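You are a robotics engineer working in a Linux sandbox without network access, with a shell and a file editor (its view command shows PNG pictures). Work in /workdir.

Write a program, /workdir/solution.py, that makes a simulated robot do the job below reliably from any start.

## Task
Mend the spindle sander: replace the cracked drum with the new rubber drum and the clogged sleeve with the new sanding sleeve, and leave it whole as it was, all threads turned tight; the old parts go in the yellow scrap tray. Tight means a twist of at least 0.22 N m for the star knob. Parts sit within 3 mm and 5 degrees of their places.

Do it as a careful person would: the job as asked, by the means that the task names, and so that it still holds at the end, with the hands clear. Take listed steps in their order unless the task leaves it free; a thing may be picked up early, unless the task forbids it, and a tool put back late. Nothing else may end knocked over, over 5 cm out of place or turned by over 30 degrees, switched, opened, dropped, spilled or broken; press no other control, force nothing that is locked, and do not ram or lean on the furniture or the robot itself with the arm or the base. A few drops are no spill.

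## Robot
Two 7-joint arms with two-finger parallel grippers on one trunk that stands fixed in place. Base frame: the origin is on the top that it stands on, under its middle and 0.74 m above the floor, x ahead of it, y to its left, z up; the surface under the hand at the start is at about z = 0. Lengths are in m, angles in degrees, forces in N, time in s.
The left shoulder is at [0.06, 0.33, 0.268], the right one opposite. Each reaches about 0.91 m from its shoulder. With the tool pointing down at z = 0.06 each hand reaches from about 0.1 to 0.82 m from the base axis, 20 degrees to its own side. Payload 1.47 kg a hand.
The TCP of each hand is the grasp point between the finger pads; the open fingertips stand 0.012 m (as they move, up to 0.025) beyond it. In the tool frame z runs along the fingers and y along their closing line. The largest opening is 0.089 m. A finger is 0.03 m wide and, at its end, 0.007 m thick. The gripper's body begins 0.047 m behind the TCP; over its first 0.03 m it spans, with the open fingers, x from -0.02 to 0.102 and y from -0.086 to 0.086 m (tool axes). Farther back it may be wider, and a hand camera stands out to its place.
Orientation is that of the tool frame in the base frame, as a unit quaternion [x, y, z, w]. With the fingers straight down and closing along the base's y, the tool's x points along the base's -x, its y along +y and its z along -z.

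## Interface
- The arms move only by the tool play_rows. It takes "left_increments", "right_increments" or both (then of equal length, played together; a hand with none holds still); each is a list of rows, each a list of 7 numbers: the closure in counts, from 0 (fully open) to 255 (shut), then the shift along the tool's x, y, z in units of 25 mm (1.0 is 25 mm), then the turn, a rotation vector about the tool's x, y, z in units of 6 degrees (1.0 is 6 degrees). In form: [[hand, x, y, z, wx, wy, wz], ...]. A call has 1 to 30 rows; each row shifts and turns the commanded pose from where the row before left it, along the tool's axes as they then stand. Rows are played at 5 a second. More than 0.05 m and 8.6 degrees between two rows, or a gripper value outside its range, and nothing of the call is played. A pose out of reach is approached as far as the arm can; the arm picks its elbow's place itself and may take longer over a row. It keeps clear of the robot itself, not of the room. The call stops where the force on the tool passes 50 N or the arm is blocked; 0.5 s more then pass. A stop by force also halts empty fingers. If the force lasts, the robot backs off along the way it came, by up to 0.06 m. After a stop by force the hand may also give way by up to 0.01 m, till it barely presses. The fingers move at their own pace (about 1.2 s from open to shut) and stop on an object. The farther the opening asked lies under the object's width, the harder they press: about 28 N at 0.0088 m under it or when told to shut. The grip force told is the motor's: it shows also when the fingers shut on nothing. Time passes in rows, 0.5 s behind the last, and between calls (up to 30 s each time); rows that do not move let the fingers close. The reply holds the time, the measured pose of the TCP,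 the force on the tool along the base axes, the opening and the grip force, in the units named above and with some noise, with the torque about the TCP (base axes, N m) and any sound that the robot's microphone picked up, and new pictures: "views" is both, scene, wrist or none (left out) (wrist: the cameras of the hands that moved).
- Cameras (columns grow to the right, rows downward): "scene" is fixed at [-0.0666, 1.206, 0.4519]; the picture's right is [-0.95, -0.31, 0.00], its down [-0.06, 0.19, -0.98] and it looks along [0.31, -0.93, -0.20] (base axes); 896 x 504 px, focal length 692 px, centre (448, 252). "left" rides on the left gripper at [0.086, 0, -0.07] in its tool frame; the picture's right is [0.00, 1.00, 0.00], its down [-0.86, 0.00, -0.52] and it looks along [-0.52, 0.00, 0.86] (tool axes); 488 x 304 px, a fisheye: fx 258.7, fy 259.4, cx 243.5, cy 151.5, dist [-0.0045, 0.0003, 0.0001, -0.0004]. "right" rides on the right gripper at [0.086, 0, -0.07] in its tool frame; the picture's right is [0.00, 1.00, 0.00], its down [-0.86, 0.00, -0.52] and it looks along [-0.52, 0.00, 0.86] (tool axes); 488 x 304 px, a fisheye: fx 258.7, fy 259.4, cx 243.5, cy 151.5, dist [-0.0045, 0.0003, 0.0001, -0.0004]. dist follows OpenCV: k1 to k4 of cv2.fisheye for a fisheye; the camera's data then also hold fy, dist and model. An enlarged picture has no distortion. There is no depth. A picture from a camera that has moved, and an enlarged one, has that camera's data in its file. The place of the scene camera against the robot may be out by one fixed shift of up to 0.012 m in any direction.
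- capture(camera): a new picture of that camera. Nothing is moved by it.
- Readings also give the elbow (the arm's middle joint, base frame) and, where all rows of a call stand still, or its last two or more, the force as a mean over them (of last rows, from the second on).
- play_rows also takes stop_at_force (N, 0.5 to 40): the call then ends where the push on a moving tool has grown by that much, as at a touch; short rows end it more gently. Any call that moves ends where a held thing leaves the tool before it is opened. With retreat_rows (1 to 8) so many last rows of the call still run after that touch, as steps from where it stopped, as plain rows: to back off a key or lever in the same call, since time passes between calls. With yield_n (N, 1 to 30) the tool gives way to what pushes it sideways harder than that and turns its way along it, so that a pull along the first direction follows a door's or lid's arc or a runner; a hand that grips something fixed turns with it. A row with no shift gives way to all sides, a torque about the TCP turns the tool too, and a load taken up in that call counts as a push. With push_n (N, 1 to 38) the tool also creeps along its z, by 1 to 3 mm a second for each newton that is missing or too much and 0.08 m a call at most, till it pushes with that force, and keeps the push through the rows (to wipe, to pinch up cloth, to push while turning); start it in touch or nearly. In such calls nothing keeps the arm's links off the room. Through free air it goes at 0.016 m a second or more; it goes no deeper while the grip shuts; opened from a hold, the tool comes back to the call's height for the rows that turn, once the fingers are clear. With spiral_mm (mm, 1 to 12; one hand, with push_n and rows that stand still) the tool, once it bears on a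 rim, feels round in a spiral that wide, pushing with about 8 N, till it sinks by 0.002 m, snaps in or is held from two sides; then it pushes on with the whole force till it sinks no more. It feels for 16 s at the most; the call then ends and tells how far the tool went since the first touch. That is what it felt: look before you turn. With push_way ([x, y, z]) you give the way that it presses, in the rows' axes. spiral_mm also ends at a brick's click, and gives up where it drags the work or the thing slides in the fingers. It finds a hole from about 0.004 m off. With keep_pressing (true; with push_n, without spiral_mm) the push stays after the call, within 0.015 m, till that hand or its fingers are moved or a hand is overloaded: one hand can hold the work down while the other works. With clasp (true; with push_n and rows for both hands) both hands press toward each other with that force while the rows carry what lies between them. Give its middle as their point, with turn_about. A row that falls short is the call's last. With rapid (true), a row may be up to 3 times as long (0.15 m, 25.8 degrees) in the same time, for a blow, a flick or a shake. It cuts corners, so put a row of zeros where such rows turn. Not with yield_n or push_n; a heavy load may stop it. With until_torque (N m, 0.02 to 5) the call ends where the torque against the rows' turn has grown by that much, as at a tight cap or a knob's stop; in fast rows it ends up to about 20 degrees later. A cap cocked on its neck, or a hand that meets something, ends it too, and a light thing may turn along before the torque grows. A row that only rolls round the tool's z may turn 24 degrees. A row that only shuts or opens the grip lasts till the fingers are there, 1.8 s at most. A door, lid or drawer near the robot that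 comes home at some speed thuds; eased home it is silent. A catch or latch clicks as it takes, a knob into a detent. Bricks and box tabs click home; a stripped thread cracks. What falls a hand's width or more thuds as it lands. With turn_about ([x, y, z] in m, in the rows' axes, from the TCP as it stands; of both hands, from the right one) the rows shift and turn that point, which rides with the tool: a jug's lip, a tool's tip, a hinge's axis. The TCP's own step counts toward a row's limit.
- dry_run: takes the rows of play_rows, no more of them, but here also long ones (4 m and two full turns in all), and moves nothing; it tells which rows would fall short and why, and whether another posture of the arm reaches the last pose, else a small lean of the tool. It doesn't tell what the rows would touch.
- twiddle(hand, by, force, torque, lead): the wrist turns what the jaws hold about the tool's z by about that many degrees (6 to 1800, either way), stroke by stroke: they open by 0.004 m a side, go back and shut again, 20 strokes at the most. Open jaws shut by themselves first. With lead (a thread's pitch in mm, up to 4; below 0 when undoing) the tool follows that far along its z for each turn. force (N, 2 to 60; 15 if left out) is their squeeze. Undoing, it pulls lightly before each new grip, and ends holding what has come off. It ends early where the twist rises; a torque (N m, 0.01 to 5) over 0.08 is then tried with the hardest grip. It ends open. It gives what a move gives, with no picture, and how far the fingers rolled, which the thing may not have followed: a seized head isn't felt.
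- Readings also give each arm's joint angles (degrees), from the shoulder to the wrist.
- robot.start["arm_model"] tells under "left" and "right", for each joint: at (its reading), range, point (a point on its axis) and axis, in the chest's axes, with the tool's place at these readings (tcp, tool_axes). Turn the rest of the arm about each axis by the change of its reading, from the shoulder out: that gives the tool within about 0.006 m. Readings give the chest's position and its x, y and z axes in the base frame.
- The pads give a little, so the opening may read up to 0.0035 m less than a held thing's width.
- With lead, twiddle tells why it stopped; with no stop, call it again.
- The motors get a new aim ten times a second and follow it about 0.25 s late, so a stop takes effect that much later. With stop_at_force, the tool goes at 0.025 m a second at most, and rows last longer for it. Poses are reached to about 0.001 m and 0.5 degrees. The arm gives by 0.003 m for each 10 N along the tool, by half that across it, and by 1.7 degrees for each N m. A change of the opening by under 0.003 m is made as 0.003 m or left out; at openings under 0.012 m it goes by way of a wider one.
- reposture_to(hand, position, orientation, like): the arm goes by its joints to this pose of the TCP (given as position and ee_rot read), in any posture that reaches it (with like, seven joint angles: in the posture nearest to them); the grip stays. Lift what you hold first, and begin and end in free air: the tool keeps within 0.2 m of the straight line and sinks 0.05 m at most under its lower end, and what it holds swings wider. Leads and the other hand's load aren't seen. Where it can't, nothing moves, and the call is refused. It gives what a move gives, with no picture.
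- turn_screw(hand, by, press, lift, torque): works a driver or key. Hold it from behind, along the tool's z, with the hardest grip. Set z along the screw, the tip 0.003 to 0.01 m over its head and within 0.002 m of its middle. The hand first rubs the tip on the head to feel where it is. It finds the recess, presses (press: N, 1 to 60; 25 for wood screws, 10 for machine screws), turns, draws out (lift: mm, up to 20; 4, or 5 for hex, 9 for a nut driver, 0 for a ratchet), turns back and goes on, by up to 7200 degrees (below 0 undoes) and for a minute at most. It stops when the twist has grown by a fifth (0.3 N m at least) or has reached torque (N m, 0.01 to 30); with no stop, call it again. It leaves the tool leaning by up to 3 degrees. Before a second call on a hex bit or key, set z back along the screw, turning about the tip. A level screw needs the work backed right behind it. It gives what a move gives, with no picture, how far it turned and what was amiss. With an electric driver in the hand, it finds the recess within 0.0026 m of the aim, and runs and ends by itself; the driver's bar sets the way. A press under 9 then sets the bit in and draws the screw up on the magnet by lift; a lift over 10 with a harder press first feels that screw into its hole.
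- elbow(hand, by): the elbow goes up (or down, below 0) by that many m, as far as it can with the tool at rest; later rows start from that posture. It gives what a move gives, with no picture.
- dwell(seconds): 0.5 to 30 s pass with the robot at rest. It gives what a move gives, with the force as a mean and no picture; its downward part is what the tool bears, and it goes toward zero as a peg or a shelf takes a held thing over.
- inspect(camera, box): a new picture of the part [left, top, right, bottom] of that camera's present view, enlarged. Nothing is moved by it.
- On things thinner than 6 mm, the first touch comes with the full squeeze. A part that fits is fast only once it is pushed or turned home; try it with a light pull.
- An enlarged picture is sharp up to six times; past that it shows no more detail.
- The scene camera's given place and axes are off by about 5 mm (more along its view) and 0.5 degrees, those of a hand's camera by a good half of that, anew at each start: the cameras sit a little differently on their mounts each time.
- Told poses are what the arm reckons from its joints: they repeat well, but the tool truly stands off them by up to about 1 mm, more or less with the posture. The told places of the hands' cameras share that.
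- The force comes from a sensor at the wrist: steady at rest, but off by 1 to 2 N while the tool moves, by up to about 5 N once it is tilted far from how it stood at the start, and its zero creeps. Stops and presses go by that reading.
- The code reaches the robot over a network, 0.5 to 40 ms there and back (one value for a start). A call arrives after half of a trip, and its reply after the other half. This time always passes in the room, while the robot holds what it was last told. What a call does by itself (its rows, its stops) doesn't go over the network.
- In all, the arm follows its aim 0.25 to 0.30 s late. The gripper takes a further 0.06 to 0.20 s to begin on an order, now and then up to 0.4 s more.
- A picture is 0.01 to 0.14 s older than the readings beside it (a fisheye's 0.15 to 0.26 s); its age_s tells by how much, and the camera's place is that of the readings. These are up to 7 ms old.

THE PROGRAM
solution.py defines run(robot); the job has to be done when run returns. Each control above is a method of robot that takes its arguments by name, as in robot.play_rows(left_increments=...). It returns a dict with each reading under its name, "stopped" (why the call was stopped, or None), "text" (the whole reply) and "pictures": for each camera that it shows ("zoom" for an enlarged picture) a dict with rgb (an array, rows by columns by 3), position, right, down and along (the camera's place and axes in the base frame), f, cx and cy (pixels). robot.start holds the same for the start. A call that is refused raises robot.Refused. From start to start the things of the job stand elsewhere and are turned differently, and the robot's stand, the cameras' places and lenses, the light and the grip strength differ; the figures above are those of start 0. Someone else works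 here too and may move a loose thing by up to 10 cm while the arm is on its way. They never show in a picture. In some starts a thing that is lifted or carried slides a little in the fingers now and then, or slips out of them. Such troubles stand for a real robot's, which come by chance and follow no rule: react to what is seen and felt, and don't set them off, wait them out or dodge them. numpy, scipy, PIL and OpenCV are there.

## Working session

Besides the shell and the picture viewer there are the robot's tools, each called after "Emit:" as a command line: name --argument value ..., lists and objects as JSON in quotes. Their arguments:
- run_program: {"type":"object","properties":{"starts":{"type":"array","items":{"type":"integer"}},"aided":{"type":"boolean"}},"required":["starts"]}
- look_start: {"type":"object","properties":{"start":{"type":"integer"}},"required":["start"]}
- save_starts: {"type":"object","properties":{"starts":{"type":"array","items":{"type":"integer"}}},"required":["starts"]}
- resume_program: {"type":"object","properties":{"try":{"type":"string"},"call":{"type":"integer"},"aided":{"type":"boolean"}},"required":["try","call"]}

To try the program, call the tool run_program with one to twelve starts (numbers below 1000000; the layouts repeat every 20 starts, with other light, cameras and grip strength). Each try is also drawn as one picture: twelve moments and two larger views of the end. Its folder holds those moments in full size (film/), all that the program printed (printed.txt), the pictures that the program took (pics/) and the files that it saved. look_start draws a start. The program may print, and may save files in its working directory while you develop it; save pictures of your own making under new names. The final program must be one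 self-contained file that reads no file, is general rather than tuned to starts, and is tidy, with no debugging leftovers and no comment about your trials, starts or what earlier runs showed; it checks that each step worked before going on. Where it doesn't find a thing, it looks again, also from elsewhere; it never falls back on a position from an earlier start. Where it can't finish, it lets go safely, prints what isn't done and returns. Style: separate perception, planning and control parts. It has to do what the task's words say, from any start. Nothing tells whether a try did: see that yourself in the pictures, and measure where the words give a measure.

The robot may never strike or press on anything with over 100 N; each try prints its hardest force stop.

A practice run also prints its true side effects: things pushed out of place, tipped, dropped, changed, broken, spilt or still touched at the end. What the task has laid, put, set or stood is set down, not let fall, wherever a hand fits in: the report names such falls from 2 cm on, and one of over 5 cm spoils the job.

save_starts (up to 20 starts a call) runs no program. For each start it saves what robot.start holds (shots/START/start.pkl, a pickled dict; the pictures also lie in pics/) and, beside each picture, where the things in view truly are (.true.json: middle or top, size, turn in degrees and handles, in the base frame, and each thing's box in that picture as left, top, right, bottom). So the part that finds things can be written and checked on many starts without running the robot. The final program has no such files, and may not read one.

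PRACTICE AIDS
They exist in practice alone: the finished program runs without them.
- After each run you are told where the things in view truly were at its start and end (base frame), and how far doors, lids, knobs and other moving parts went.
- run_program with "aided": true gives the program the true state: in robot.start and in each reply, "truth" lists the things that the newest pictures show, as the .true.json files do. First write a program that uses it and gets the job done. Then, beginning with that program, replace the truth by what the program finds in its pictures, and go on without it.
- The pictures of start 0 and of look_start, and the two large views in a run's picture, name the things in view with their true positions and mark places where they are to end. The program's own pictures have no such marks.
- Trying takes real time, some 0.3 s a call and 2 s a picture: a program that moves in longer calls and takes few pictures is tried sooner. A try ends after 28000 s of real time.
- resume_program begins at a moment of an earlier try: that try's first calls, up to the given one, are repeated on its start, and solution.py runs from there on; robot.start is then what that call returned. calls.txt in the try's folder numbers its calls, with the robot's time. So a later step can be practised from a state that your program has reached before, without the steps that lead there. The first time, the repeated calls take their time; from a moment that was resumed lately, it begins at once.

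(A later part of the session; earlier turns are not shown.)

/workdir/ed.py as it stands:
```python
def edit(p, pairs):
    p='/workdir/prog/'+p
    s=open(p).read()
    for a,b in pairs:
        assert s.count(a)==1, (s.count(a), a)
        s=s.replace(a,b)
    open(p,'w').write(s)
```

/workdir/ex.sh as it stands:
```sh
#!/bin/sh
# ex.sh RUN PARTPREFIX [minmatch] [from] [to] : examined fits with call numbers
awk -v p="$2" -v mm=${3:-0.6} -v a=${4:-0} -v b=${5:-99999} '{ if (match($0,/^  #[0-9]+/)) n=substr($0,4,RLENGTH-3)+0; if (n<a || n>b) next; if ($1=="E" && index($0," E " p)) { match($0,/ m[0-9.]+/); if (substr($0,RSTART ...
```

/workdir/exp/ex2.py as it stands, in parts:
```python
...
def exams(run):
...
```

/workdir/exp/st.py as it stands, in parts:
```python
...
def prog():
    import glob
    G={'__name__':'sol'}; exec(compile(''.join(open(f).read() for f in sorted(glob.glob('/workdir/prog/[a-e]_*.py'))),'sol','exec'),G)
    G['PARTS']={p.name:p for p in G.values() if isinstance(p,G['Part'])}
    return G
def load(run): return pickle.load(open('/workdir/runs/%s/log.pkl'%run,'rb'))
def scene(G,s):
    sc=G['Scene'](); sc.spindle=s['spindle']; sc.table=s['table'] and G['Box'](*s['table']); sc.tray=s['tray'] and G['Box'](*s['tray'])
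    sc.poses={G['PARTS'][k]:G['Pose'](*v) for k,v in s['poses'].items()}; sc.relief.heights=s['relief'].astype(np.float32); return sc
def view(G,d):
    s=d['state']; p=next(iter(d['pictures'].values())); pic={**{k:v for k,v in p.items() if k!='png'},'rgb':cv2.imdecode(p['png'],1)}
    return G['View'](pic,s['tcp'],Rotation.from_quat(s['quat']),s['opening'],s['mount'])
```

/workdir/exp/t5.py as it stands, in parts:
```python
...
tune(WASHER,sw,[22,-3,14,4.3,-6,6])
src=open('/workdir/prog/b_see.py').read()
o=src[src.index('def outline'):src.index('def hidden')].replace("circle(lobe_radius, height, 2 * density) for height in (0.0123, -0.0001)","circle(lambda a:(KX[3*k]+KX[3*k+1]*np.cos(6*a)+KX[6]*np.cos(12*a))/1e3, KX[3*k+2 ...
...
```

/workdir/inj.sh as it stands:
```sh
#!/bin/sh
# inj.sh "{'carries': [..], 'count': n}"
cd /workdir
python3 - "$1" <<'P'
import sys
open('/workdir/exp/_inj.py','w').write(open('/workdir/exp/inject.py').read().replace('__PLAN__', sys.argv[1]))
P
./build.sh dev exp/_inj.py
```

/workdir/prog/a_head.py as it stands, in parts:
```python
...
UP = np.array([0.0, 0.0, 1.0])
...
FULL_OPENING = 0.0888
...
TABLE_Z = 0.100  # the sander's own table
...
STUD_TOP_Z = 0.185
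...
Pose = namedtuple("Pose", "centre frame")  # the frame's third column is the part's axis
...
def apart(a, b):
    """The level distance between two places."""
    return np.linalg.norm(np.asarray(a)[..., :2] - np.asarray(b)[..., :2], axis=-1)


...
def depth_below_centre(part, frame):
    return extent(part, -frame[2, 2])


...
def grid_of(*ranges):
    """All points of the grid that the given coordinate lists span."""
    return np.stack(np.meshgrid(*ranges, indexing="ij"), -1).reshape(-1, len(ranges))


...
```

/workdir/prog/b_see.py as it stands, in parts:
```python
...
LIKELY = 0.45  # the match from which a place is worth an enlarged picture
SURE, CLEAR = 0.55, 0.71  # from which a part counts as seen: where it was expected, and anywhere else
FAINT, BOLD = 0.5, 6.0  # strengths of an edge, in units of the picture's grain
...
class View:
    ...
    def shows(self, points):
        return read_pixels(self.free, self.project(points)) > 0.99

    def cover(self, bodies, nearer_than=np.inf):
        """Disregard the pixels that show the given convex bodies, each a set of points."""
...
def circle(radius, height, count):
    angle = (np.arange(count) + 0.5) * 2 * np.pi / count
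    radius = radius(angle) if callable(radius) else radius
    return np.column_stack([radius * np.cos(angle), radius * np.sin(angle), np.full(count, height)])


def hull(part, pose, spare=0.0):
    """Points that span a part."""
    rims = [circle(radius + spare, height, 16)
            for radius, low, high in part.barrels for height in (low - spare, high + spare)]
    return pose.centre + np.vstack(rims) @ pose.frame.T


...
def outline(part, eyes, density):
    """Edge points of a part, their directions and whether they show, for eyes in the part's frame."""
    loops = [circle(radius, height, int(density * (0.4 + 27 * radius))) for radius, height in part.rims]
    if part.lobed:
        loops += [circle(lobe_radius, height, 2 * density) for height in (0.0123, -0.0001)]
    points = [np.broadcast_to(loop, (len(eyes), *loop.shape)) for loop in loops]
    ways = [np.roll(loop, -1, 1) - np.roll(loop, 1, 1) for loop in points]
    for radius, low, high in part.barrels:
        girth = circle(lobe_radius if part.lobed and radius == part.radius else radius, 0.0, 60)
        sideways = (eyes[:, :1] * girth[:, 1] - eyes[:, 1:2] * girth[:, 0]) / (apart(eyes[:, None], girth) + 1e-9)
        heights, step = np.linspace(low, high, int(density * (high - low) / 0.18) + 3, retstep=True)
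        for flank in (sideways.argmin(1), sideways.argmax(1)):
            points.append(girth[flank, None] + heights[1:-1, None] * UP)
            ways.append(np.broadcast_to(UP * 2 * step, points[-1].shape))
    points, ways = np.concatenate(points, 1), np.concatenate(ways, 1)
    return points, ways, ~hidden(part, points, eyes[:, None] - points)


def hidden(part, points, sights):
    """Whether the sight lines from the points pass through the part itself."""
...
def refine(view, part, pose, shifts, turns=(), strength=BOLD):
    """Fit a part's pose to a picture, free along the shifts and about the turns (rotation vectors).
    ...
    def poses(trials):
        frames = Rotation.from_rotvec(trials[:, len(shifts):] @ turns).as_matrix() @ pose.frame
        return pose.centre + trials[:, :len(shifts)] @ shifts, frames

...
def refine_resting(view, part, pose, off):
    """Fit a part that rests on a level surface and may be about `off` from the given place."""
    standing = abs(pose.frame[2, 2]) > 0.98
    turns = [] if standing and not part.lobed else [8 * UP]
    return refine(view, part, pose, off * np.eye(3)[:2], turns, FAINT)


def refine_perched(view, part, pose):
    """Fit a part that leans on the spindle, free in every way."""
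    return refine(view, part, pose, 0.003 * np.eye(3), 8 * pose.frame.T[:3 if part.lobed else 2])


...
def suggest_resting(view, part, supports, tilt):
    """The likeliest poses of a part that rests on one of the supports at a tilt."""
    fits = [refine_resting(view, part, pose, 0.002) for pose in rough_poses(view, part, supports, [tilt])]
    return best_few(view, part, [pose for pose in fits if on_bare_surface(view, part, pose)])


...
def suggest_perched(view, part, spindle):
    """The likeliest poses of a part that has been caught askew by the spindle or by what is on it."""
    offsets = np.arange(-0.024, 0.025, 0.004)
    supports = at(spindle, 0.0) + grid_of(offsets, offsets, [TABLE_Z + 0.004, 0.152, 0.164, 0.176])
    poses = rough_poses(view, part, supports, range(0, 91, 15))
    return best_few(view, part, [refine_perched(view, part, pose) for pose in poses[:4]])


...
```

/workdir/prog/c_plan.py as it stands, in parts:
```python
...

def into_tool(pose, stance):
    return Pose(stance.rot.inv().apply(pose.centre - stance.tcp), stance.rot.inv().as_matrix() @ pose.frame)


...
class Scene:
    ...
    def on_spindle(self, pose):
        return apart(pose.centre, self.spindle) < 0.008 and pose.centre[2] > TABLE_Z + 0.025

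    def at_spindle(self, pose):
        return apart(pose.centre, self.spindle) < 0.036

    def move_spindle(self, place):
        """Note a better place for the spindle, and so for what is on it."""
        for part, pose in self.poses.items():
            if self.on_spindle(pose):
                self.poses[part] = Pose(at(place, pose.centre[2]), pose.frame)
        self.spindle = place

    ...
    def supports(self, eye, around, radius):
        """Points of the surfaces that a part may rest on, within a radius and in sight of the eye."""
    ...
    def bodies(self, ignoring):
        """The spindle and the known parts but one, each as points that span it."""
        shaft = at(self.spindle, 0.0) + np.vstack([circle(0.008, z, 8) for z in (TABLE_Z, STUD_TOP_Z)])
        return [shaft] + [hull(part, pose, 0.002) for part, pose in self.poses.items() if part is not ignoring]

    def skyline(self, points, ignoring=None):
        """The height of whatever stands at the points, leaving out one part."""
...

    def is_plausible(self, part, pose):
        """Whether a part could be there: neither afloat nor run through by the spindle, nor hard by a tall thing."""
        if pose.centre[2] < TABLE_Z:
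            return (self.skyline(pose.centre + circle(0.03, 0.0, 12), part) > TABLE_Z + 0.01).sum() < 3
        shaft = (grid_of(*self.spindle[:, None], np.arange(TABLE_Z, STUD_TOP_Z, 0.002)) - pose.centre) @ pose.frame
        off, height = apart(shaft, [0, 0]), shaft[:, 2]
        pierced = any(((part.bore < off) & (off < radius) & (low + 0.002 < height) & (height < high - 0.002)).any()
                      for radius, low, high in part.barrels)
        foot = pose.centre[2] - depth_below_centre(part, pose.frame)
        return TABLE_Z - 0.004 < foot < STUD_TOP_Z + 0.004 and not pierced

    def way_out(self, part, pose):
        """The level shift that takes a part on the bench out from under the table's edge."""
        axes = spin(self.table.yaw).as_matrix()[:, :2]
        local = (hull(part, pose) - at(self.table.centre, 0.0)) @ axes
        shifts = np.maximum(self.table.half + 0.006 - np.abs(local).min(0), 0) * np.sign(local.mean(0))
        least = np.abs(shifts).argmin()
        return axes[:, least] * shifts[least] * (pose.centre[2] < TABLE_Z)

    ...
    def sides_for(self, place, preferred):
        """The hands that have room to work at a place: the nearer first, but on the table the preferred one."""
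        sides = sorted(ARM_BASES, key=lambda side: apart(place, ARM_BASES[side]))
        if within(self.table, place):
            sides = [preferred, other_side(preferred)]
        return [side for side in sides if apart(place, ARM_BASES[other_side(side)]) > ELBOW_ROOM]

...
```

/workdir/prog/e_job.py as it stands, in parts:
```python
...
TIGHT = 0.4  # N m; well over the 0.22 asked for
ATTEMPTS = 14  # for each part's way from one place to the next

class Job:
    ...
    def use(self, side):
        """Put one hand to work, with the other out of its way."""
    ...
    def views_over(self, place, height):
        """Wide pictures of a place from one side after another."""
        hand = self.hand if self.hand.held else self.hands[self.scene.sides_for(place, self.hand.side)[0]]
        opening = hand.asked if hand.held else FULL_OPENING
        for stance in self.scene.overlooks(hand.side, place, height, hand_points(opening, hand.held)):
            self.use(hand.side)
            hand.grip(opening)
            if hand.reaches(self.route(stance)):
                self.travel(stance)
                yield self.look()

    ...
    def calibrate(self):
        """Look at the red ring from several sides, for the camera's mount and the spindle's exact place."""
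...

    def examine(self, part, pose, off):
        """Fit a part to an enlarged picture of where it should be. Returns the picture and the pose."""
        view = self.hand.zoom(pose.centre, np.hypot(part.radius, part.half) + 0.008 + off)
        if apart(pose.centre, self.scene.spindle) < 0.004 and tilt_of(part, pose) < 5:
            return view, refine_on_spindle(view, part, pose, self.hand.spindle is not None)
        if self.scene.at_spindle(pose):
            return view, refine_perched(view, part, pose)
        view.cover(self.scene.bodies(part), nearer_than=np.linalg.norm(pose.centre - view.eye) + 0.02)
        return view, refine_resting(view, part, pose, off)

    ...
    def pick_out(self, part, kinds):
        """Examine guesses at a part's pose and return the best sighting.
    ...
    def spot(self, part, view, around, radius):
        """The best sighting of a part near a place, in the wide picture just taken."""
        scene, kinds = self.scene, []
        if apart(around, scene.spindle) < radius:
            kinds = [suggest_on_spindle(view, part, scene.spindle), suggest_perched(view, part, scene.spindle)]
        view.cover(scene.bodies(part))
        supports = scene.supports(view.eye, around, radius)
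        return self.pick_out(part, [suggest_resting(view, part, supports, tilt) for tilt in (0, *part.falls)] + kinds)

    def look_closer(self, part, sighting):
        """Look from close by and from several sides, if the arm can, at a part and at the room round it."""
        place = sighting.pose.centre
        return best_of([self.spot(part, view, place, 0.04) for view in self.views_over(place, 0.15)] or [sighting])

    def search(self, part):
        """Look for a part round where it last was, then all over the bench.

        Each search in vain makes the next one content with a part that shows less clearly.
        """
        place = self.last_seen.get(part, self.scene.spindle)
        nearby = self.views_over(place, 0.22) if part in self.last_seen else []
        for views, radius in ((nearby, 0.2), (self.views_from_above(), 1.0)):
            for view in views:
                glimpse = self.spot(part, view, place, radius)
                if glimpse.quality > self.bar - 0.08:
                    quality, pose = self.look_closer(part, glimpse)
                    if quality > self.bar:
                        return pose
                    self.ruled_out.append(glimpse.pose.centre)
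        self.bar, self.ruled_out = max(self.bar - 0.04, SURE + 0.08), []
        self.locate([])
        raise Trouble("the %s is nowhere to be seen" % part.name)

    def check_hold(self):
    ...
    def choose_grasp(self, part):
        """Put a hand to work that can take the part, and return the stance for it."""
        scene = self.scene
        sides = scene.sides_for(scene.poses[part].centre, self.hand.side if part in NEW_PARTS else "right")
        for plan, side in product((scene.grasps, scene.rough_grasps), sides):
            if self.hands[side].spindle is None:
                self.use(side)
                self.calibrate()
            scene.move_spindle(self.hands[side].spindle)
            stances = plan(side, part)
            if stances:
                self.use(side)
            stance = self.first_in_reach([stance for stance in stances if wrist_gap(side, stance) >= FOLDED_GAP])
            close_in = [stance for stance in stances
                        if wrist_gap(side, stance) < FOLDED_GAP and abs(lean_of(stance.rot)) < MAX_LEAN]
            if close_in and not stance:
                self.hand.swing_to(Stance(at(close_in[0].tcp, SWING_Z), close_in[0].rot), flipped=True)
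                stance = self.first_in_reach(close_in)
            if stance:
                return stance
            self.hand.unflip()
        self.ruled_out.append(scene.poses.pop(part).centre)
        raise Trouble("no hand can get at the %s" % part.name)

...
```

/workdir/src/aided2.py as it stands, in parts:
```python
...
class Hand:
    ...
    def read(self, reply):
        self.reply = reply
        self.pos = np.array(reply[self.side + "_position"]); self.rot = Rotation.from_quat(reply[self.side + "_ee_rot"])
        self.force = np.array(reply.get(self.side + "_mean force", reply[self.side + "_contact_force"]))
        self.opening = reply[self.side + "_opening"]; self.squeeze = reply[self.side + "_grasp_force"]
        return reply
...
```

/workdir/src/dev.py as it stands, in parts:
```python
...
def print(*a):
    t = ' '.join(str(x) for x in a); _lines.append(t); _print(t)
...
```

```bash
cd /workdir; python3 -m exp.ex4 030_start110 19 30 35 42 && cp exp/o.png exp/o1.png; python3 -m exp.ex4 030_start117 249 291 298 316 338 369 385 387; python3 -c "
import cv2,numpy as np
cv2.imwrite('exp/o.png',np.vstack([cv2.imread('exp/o1.png'),cv2.imread('exp/o.png')]))"; python3 -m exp.g1 030_start117 256 "cracked drum" | head -24
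```

```text
[ 0.30978972 -0.10042945  0.019     ] [5.55775941e-01 8.31332126e-01 2.22044605e-16] Box(centre=array([0.21817284, 0.02872433]), yaw=np.float64(0.21800975233873654), half=array([0.09 , 0.115])) Box(centre=array([ 0.22053104, -0.22780372]), yaw=np.float64(-0.7108377701775906), half=array([0.075, 0.09 ]))
right grasps 0 []
right rough_grasps 0 []
left grasps 0 []
left rough_grasps 0 []
 .  .  .  .  .  .  .  .  .  .  .  .  .  . 10 22 24 24 26 26 26 28 28 30 30 30 30 30 30 30 30
 .  .  .  .  .  .  .  .  .  .  .  .  .  . 12 20 22 22 24 24 26 26 28 28 28 30 30 30 30 30 30
 .  .  .  .  .  .  .  .  .  .  .  .  .  . 18 20 20 20 22 22 24 24 26 26 28 28 28 30 30 30 30
 .  .  .  .  .  .  .  .  .  .  .  .  .  . 16 18 18 20 20 20 22 22 26 30 30 30 30 30 30 30 30
 .  .  .  .  .  .  .  .  .  .  .  .  .  .  . 16 16 20 24 30 30 30 30 30 30 30 30 30 30 30 30
 .  .  .  .  .  .  .  .  .  .  .  .  .  .  . 14 16 18 20 28 28 28 28 28 28 28 28 28 28 28 28
 .  .  .  .  .  .  .  .  .  .  .  .  .  . 10 12 14 16 18 24 24 24 24 24 24 24 24 24 24 22 22
 .  .  .  .  .  .  .  .  .  .  .  .  .  .  8 10 12 14 18 18 18 18 18 18 18 18 18 18 18 18 18
 .  .  .  .  .  .  .  .  .  .  .  .  .  .  6  8 10 12 14 14 14 14 14 14 14 14 14 14 14 14 14
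 .  .  .  .  .  .  .  .  .  .  .  .  .  .  .  6  8 10  8  8 10  8  8  8  8  8  8  8  8  8  8
 .  .  .  .  .  .  .  .  .  .  .  .  .  .  .  .  .  .  4  4  4  4  4  4  4  4  4  4  4  4  4
 .  .  .  .  .  .  .  .  .  .  .  .  .  .  .  .  .  .  .  .  .  .  .  .  .  .  .  .  .  .  .
 .  .  .  .  .  .  .  .  .  .  .  .  .  .  .  .  .  .  .  .  .  .  .  .  .  .  .  .  .  .  .
 .  .  .  .  .  .  .  .  .  .  .  .  .  .  .  .  .  .  .  .  .  .  .  .  .  .  .  .  .  .  .
 .  .  .  .  .  .  .  .  .  .  .  .  .  .  .  .  .  .  .  .  .  .  .  .  .  .  .  .  .  .  .
10 10 10 10 10 10 10 10 10 10 10 10 10 10 10  .  .  .  .  .  .  .  .  .  .  .  .  .  .  .  .
10 10 10 10 10 10 10 10 10 10 10 10 10 10 10  .  .  .  .  4  4  4  4  4  4  4  4  4  4  4  4
10 10 10 10 10 10 10 10 10 10 10 10 10 10 10  .  .  .  .  4  4  4  4  4  4  4  4  4  4  4  4
10 10 10 10 10 10 10 10 10 10 10 10 10 10 10  .  .  .  .  4  4  0  0  0  0  0  0  0  0  0  0
```

View /workdir/exp/o.png

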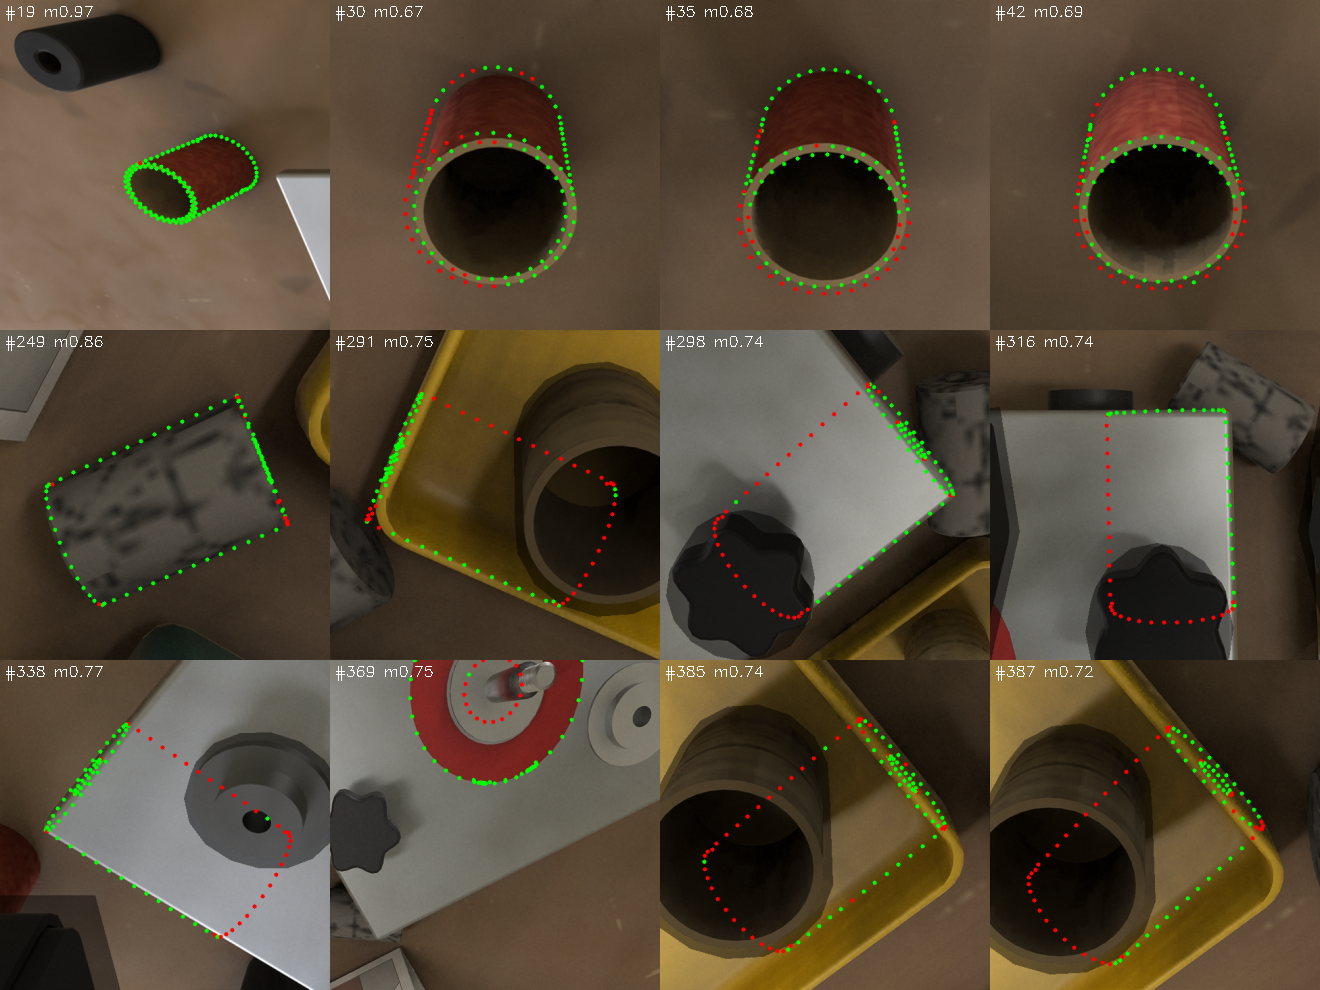

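```bash
cd /workdir; grep -n -B3 "out of reach, appr" runs/030_start118/log.txt | grep -v " E \|inspect" | sed -e 's/play_ro//; s/ F\[[^]]*\] M\[[^]]*\]//; s/, /,/g; s/  */ /g' | cut -c1-230 | sed -n '1,8p;22,30p'; ./ex.sh 030_start118 clog 0.68 190 700 | head -30
```

```text
604- #500 r t912 p[-0.0477,-0.4128,0.2828] yaw-62 o0.0888 g0 J[-154,-74,5,154,5,99,90] 
605: #502 r t918 p[-0.0472,-0.4123,0.2824] yaw114 o0.0888 g0 J[-96,-81,-18,153,-18,106,-39] {'right hand out of reach,approached as far as the arm can': "row 25 (row 25: the arm would meet the robot's body; short by 0.0 m and 8.0 
606:Trying again: the right hand was stopped on its way (right hand out of reach,approached as far as the arm can)
--
704- #583 r t1092 p[0.2801,-0.4494,0.4304] yaw-100 o0.0888 g0 J[95,-80,-23,107,-41,144,-25] 
705- #585 r t1098 p[-0.0368,-0.4302,0.1699] yaw53 o0.0888 g0 J[-64,-111,-38,169,-42,119,55] 
706: #586 r t1099 p[-0.0402,-0.4246,0.1647] yaw48 o0.0888 g0 J[-66,-113,-39,170,-43,121,58] {'right hand out of reach,approached as far as the arm can': "row 1 (row 1: the arm would meet the robot's body; short by 0.006 m and 3.0 
707:Trying again: the right hand was stopped on its way (right hand out of reach,approached as far as the arm can)
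877: #736 r t1515 p[-0.0399,-0.426,0.1632] yaw49 o0.0888 g0 J[-66,-113,-40,170,-43,120,57] {'right hand out of reach,approached as far as the arm can': "row 1 (row 1: the arm would meet the robot's body; short by 0.006 m and 3.0 d
878:Trying again: the right hand was stopped on its way (right hand out of reach,approached as far as the arm can)
--
1018- #861 r repostu t1796 p[0.3692,-0.0993,0.4302] yaw-180 o0.0888 g0 J[33,-14,2,98,0,95,35] 
1019- #862 r t1798 p[0.3711,-0.1012,0.4304] yaw180 o0.0888 g0 J[33,-14,2,98,0,95,36] 
1020- #864 r t1798 p[0.3711,-0.1012,0.4304] yaw180 o0.0888 g0 J[33,-14,2,98,0,95,36] 
1021: #865 r t1803 p[0.2741,0.0981,0.1253] yaw120 o0.0888 g0 J[52,30,27,97,-35,86,152] {'right hand out of reach,approached as far as the arm can': 'row 18 (row 18: the arm would meet the other arm; short by 0.007 m and 0.0 degree
1022:Trying again: the right hand was stopped on its way (right hand out of reach,approached as far as the arm can)
--
#277 [0.233 0.079 0.022] tilt 90 m0.70 b0.53 c0.98 err 352 far
#279 [ 0.387 -0.138 0.022] tilt 90 m0.68 b0.49 c0.80 err 164 far
#314 [0.258 0.072 0.022] tilt 90 m0.76 b0.60 c0.86 err 341 far
#315 [0.278 0.072 0.022] tilt 90 m0.70 b0.54 c1.00 err 340 far
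Trying again: the clogged sleeve is nowhere to be seen
Trying again: the right hand was stopped on its way (right hand out of reach, approached as far as the arm can)
Trying again: the right hand was stopped on its way (right hand out of reach, approached as far as the arm can)
Trying again: the right hand was stopped on its way (right hand out of reach, approached as far as the arm can)
Trying again: the right hand was stopped on its way (right hand out of reach, approached as far as the arm can)
```

```bash
cd /workdir; python3 - <<'P'
from ed import edit
edit('b_see.py', [('''    """Edge points of a part, their directions and whether they show, for eyes in the part's frame."""
''','''    """Edge points of a part, their directions and their weights, for eyes in the part's frame.

    Hidden points have no weight, and rims that are seen edge-on share theirs, as they fall on one line.
    """
'''),
('''    return points, ways, ~hidden(part, points, eyes[:, None] - points)
''','''    sights = eyes[:, None] - points
    openness = np.maximum(4 * np.abs(sights[..., 2]) / np.linalg.norm(sights, axis=-1), ways[..., 2] > 0)
    return points, ways, np.clip(openness, 0.35, 1) * ~hidden(part, points, sights)
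''')])
s=open('prog/c_plan.py').read()
a=s.index('    def is_plausible('); b=s.index('    def way_out(')
s=s[:a]+'''    def is_plausible(self, part, pose):
        """Whether a part could be there: not afloat, nor inside something, nor a mere print on a tall thing."""
        for other, place in self.poses.items():
            core = np.vstack([k * hull(other, place) + (1 - k) * place.centre for k in (0.3, 0.55, 0.8)])
            if other is not part and not self.on_spindle(place) and encloses(part, pose, core):
                return False
        if pose.centre[2] < TABLE_Z:
            return (self.skyline(pose.centre + circle(0.03, 0.0, 12), part) > TABLE_Z + 0.01).sum() < 3
        shaft = grid_of(*self.spindle[:, None], np.arange(TABLE_Z, STUD_TOP_Z, 0.002))
        foot = pose.centre[2] - depth_below_centre(part, pose.frame)
        return TABLE_Z - 0.004 < foot < STUD_TOP_Z + 0.004 and not encloses(part, pose, shaft, part.bore)

'''+s[b:]
s=s.replace('''def into_tool(pose, stance):''','''def encloses(part, pose, points, bore=0.0):
    """Whether any of the points lies inside a part, other than in a bore of the given radius."""
    local = (points - pose.centre) @ pose.frame
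    off, height = apart(local, [0, 0]), local[:, 2]
    return any(((bore <= off) & (off < radius) & (low + 0.002 < height) & (height < high - 0.002)).any()
               for radius, low, high in part.barrels)


def into_tool(pose, stance):''')
open('prog/c_plan.py','w').write(s)
edit('e_job.py', [('''                    quality, pose = self.look_closer(part, glimpse)
                    if quality > self.bar:
                        return pose
                    self.ruled_out.append(glimpse.pose.centre)
''','''                    try:
                        quality, pose = self.look_closer(part, glimpse)
                    finally:
                        self.ruled_out.append(glimpse.pose.centre)
                    if quality > self.bar:
                        self.ruled_out.pop()
                        return pose
'''),
('''        hand = self.hand if self.hand.held else self.hands[self.scene.sides_for(place, self.hand.side)[0]]
        opening = hand.asked if hand.held else FULL_OPENING
''','''        hand = self.hand if self.hand.held else self.hands[self.scene.sides_for(place, self.hand.side)[0]]
        opening = hand.asked if hand.held else FULL_OPENING
        self.reckon_by(hand.side)
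'''),
('''            if self.hands[side].spindle is None:
                self.use(side)
                self.calibrate()
            scene.move_spindle(self.hands[side].spindle)
''','''            self.reckon_by(side)
'''),
('''    def examine(self''','''    def reckon_by(self, side):
        """Take the spindle's place from one arm, which is calibrated first if need be."""
        if self.hands[side].spindle is None:
            self.use(side)
            self.calibrate()
        self.scene.move_spindle(self.hands[side].spindle)

    def examine(self''')])
P
cat > exp/ex6.py <<'P'
from exp.ex2 import *
import collections
out=[]
for r in sorted(sum((glob.glob('runs/%s*/exams.pkl'%r) for r in sys.argv[1:]),[])):
    run=r.split('/')[1]; 
    L={e[0]:e for e in load(run)}
    for n,name,guess,fit,chain,t in pickle.load(open(r,'rb')):
        if not t or 'confirm' in chain: continue
        d=L[n][4]; part=G['PARTS'][name]; sc=scene(G,d['state']); fit=Pose(*fit); guess=Pose(*guess)
        err=np.linalg.norm(np.array(t['centre'])-fit.centre)*1000
        pl=sc.is_plausible(part,fit)
        if 4<err<12 or (err>12 and not pl): continue
        v=view(G,d)
        if not sc.at_spindle(guess): v.cover(sc.bodies(part), nearer_than=np.linalg.norm(guess.centre-v.eye)+0.02)
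        m=G['likeness'](v,part,fit)
        if m>0.5 or err<4: out.append((run,n,name,'close' if 'look_closer' in chain else 'far',err,m,pl,fit.centre.round(3),round(G['tilt_of'](part,fit))))
R=collections.defaultdict(list)
for o in out: R[o[2],o[3],'T' if o[4]<=4 else 'F'].append(o[5])
for k in sorted(R): print('%-20s %-5s %s n%4d'%(*k,len(R[k])),np.percentile(R[k],[0,5,25,50] if k[2]=='T' else [50,90,98,100]).round(2))
for o in out:
    if o[4]<=4 and not o[6]: print('implausible true',o)
for o in sorted([o for o in out if o[4]>12],key=lambda o:-o[5])[:24]: print(o[0][4:],o[1],o[2][:5],o[3],int(o[4]),round(o[5],2),o[7],o[8])
P
time python3 -m exp.ex6 029 030
```

```text
clogged sleeve       close F n  45 [0.55 0.62 0.65 0.67]
clogged sleeve       close T n  55 [0.7  0.76 0.89 0.92]
clogged sleeve       far   F n 162 [0.57 0.62 0.66 0.68]
clogged sleeve       far   T n  32 [0.57 0.73 0.9  0.92]
cracked drum         close F n  72 [0.56 0.78 0.81 0.84]
cracked drum         close T n  57 [0.57 0.74 0.83 0.89]
cracked drum         far   F n 103 [0.57 0.65 0.72 0.91]
cracked drum         far   T n  31 [0.69 0.76 0.84 0.89]
new rubber drum      close T n   3 [0.86 0.86 0.86 0.86]
new rubber drum      far   F n   2 [0.55 0.58 0.58 0.58]
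new rubber drum      far   T n  15 [0.66 0.76 0.88 0.92]
new sanding sleeve   close T n  27 [0.67 0.67 0.81 0.95]
new sanding sleeve   far   F n  15 [0.55 0.6  0.61 0.61]
new sanding sleeve   far   T n  13 [0.82 0.82 0.9  0.96]
implausible true ('029_start111', 217, 'cracked drum', 'far', np.float64(0.3608324258279536), np.float64(0.8304185396421422), False, array([ 0.244, -0.223,  0.023]), 90)
implausible true ('029_start111', 227, 'cracked drum', 'close', np.float64(0.35912636035464346), np.float64(0.748132702737658), False, array([ 0.244, -0.223,  0.023]), 90)
implausible true ('030_start120', 248, 'clogged sleeve', 'far', np.float64(0.7729894118562393), np.float64(0.900124759074043), False, array([ 0.29 , -0.019,  0.122]), 90)
implausible true ('030_start120', 257, 'clogged sleeve', 'close', np.float64(0.782611359176161), np.float64(0.9172137543565817), False, array([ 0.29 , -0.019,  0.122]), 90)
start113 270 crack far 98 0.91 [ 0.212 -0.019  0.134] 5
start113 269 crack far 99 0.84 [ 0.214 -0.019  0.135] 0
start116 555 crack close 324 0.84 [0.19  0.07  0.192] 3
start116 554 crack close 323 0.82 [0.19  0.069 0.192] 2
start116 1641 crack close 314 0.8 [0.195 0.059 0.191] 6
start116 1771 crack close 315 0.8 [0.194 0.061 0.192] 4
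start116 1773 crack close 315 0.8 [0.194 0.061 0.191] 3
start116 1772 crack close 313 0.8 [0.195 0.059 0.192] 5
start116 1639 crack close 315 0.79 [0.194 0.06  0.192] 3
start116 1640 crack close 315 0.79 [0.194 0.06  0.191] 3
start116 1225 crack close 331 0.76 [0.181 0.076 0.189] 7
start116 1542 crack close 341 0.76 [0.185 0.093 0.189] 6
start116 1163 crack close 309 0.73 [0.188 0.048 0.19 ] 11
start116 870 crack far 412 0.72 [ 0.087 -0.458  0.019] 90
start115 306 crack far 217 0.72 [ 0.231 -0.076  0.179] 72
start116 1338 crack far 413 0.71 [ 0.087 -0.46   0.019] 90
start116 823 crack far 14 0.7 [ 0.357 -0.158  0.019] 90
start117 312 crack close 118 0.7 [ 0.275 -0.047  0.119] 90
start116 290 crack far 16 0.68 [ 0.357 -0.161  0.019] 90
start110 605 clogg far 12 0.68 [ 0.259 -0.013  0.022] 90
start110 614 clogg close 12 0.67 [ 0.259 -0.013  0.022] 90
start116 1337 crack far 410 0.67 [ 0.089 -0.458  0.019] 90
start110 1244 clogg far 264 0.67 [0.241 0.131 0.211] 14
start116 329 crack far 194 0.67 [0.415 0.035 0.019] 90
real	0m55.521s
user	0m53.300s
sys	0m1.674s
```

```bash
cd /workdir; python3 - <<'P'
s=open('prog/c_plan.py').read()
a=s.index('    def is_plausible('); b=s.index('    def way_out(')
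s=s[:a]+'''    def is_plausible(self, part, pose):
        """Whether a part could be there: not afloat, nor run through by the spindle, nor a print on a tall thing."""
        if pose.centre[2] < TABLE_Z:
            return (self.skyline(pose.centre + circle(0.03, 0.0, 12), part) > TABLE_Z + 0.01).sum() < 3
        shaft = grid_of(*self.spindle[:, None], np.arange(TABLE_Z, STUD_TOP_Z, 0.002))
        foot = pose.centre[2] - depth_below_centre(part, pose.frame)
        support = STUD_TOP_Z if apart(pose.centre, self.spindle) < part.radius else TABLE_Z + 0.006
        return TABLE_Z - 0.004 < foot < support + 0.004 and not encloses(part, pose, shaft)

'''+s[b:]
s=s.replace('''def encloses(part, pose, points, bore=0.0):
    """Whether any of the points lies inside a part, other than in a bore of the given radius."""''','''def encloses(part, pose, points):
    """Whether any of the points lies in the solid of a part."""''').replace("((bore <= off) &","((part.bore < off) &")
open('prog/c_plan.py','w').write(s)
P
python3 -m exp.ex6 029 030 | cut -c1-150 | head -32
```

```text
clogged sleeve       close F n  35 [0.55 0.63 0.66 0.67]
clogged sleeve       close T n  55 [0.7  0.76 0.89 0.92]
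clogged sleeve       far   F n 142 [0.56 0.62 0.65 0.68]
clogged sleeve       far   T n  32 [0.57 0.73 0.9  0.92]
cracked drum         close F n  85 [0.56 0.66 0.7  0.74]
cracked drum         close T n  57 [0.57 0.74 0.83 0.89]
cracked drum         far   F n 107 [0.58 0.69 0.76 0.91]
cracked drum         far   T n  31 [0.69 0.76 0.84 0.89]
new rubber drum      close T n   3 [0.86 0.86 0.86 0.86]
new rubber drum      far   F n   2 [0.55 0.58 0.58 0.58]
new rubber drum      far   T n  15 [0.66 0.76 0.88 0.92]
new sanding sleeve   close T n  27 [0.67 0.67 0.81 0.95]
new sanding sleeve   far   F n  15 [0.55 0.6  0.61 0.61]
new sanding sleeve   far   T n  13 [0.82 0.82 0.9  0.96]
start113 270 crack far 98 0.91 [ 0.212 -0.019  0.134] 5
start113 269 crack far 99 0.84 [ 0.214 -0.019  0.135] 0
start116 353 crack far 182 0.76 [ 0.276 -0.019  0.119] 90
start116 1377 crack far 184 0.75 [ 0.277 -0.014  0.119] 90
start117 480 crack close 161 0.74 [ 0.175 -0.223  0.023] 90
start116 966 crack far 197 0.74 [0.277 0.003 0.119] 90
start116 870 crack far 412 0.72 [ 0.087 -0.458  0.019] 90
start116 354 crack far 186 0.72 [ 0.288 -0.006  0.119] 90
start116 916 crack close 182 0.72 [ 0.279 -0.017  0.119] 90
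start116 1338 crack far 413 0.71 [ 0.087 -0.46   0.019] 90
start116 906 crack far 190 0.7 [ 0.286 -0.002  0.119] 90
start116 823 crack far 14 0.7 [ 0.357 -0.158  0.019] 90
start116 1378 crack far 189 0.7 [ 0.287 -0.003  0.119] 90
start117 312 crack close 118 0.7 [ 0.275 -0.047  0.119] 90
start116 1715 crack close 200 0.69 [0.276 0.005 0.119] 90
start117 338 crack far 226 0.69 [0.278 0.1   0.119] 90
start117 298 crack close 113 0.69 [ 0.278 -0.058  0.119] 90
start116 290 crack far 16 0.68 [ 0.357 -0.161  0.019] 90
```

```bash
cd /workdir; python3 - <<'P'
from ed import edit
edit('b_see.py', [('SURE, CLEAR = 0.55, 0.71','SURE, CLEAR = 0.55, 0.75'),
('''    """Fit a part that rests on a level surface and may be about `off` from the given place."""
    standing = abs(pose.frame[2, 2]) > 0.98
    turns = [] if standing and not part.lobed else [8 * UP]
''','''    """Fit a part that rests on a level surface and may be about `off` from the given place."""
    rise = abs(pose.frame[2, 2])
    if 0.05 < rise < 0.98 and not part.lobed:
        return refine_leaning(view, part, pose)
    turns = [] if rise >= 0.98 and not part.lobed else [8 * UP]
'''),
('''def refine_perched(view, part, pose):
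    """Fit a part that leans on the spindle, free in every way."""
    return refine(view, part, pose, 0.003 * np.eye(3), 8 * pose.frame.T[:3 if part.lobed else 2])
''','''def refine_leaning(view, part, pose):
    """Fit a part that leans on something, free in every way."""
    return refine(view, part, pose, 0.003 * np.eye(3), 8 * pose.frame.T[:3 if part.lobed else 2], 2 * FAINT)
'''),
('[refine_perched(view, part, pose) for','[refine_leaning(view, part, pose) for')])
edit('e_job.py', [('refine_perched','refine_leaning'),
('''        return self.pick_out(part, [suggest_resting(view, part, supports, tilt) for tilt in (0, *part.falls)] + kinds)
''','''        tilts = (0, *part.falls, *(LEANING_TILTS if self.bar < CLEAR else ()))
        return self.pick_out(part, [suggest_resting(view, part, supports, tilt) for tilt in tilts] + kinds)
'''),
('''        Each search in vain makes the next one content with a part that shows less clearly.
''','''        After a search in vain, the next also takes a part that leans on something or shows less clearly.
'''),
('''ATTEMPTS = 14''','''LEANING_TILTS = (70, 45, 20)  # of a part that has come to rest against something
ATTEMPTS = 14''')])
P
cat > exp/ex7.py <<'P'
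from exp.st import *
import sys,time
G=prog()
for run,name,n0 in (('029_start116','cracked drum',238),('030_start116','cracked drum',262),('030_start118','clogged sleeve',190)):
    L=load(run); part=G['PARTS'][name]; t=L[-1][5][name]; k=0; print(run,t['centre'],t['tilt'])
    for n,nm,kw,tag,d,tr in L:
        if nm=='capture' and n>=n0 and name not in d['state']['poses'] and not d['state']['held'] and np.allclose(tr[name]['centre'],t['centre'],atol=0.004):
            v=view(G,d); sc=scene(G,d['state']); v.cover(sc.bodies(part)); c=np.array(t['centre'])
            if not v.shows(c[None])[0]: continue
            sup=sc.supports(v.eye,c,0.12); row=[]
            for tilt in (90,70,45,20):
                t0=time.time(); ps=G['suggest_resting'](v,part,sup,tilt)
                row.append('%d: '%tilt+' '.join('%.2f/%d/%d'%(G['likeness'](v,part,p),np.linalg.norm(p.centre-c)*1000,G['tilt_of'](part,p)) for p in ps[:2]))
            print('  #%d'%n,' | '.join(row)); k+=1
            if k>=4: break
P
time python3 -m exp.ex7
```

```text
029_start116 [0.168, -0.108, 0.038] 41
  #239 90:  | 70: 0.57/133/63 | 45: 0.62/5/40 0.52/135/53 | 20: 0.61/5/39 0.49/21/19
  #244 90: 0.51/15/89 0.46/16/89 | 70: 0.56/12/71 0.53/131/66 | 45: 0.76/0/42 0.62/137/59 | 20: 0.75/3/39 0.57/7/18
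  #249 90:  | 70: 0.71/142/80 0.71/142/81 | 45: 0.67/140/60 0.60/124/48 | 20: 0.58/5/39 0.57/139/53
  #259 90: 0.53/18/90 | 70:  | 45:  | 20: 
030_start116 [0.363, -0.152, 0.031] 122
  #264 90: 0.59/14/89 0.58/116/90 | 70:  | 45: 0.57/7/45 0.52/90/40 | 20: 0.51/71/41 0.49/67/48
  #274 90: 0.61/13/89 0.55/98/89 | 70: 0.66/14/78 | 45: 0.60/2/62 0.55/7/36 | 20: 0.51/15/17 0.49/6/25
  #286 90: 0.68/16/90 0.59/17/89 | 70:  | 45: 0.61/52/62 0.53/19/43 | 20: 0.54/24/17 0.51/32/25
  #302 90: 0.58/88/89 0.56/71/89 | 70:  | 45: 0.71/3/59 | 20: 0.67/3/57 0.56/14/21
030_start118 [0.288, -0.268, 0.039] 52
  #190 90: 0.69/14/89 0.52/87/89 | 70: 0.84/1/54 0.61/87/69 | 45: 0.62/1/62 0.59/133/44 | 20: 0.65/12/14 0.58/45/12
  #198 90: 0.68/13/89 0.60/21/90 | 70: 0.91/6/66 0.77/2/82 | 45: 0.95/2/60 0.71/3/75 | 20: 0.89/3/51 0.62/16/16
  #209 90: 0.69/13/89 0.65/16/90 | 70: 0.83/1/53 0.83/1/53 | 45: 0.83/1/53 0.83/1/53 | 20: 0.67/41/37 0.66/13/6
  #218 90: 0.66/15/89 0.55/21/90 | 70: 0.57/11/76 0.56/22/72 | 45: 0.75/10/38 0.55/127/36 | 20: 0.80/21/30 0.74/12/39
real	1m47.497s
user	1m46.536s
sys	0m1.836s
```

```bash
cd /workdir; sed -i 's/LEANING_TILTS = (70, 45, 20)/LEANING_TILTS = (70, 45)/' prog/e_job.py; ./inj.sh "{'carries':[0,1,6,7],'count':3,'frac':(0.1,0.9)}"
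```

```text
1964 solution.py
```

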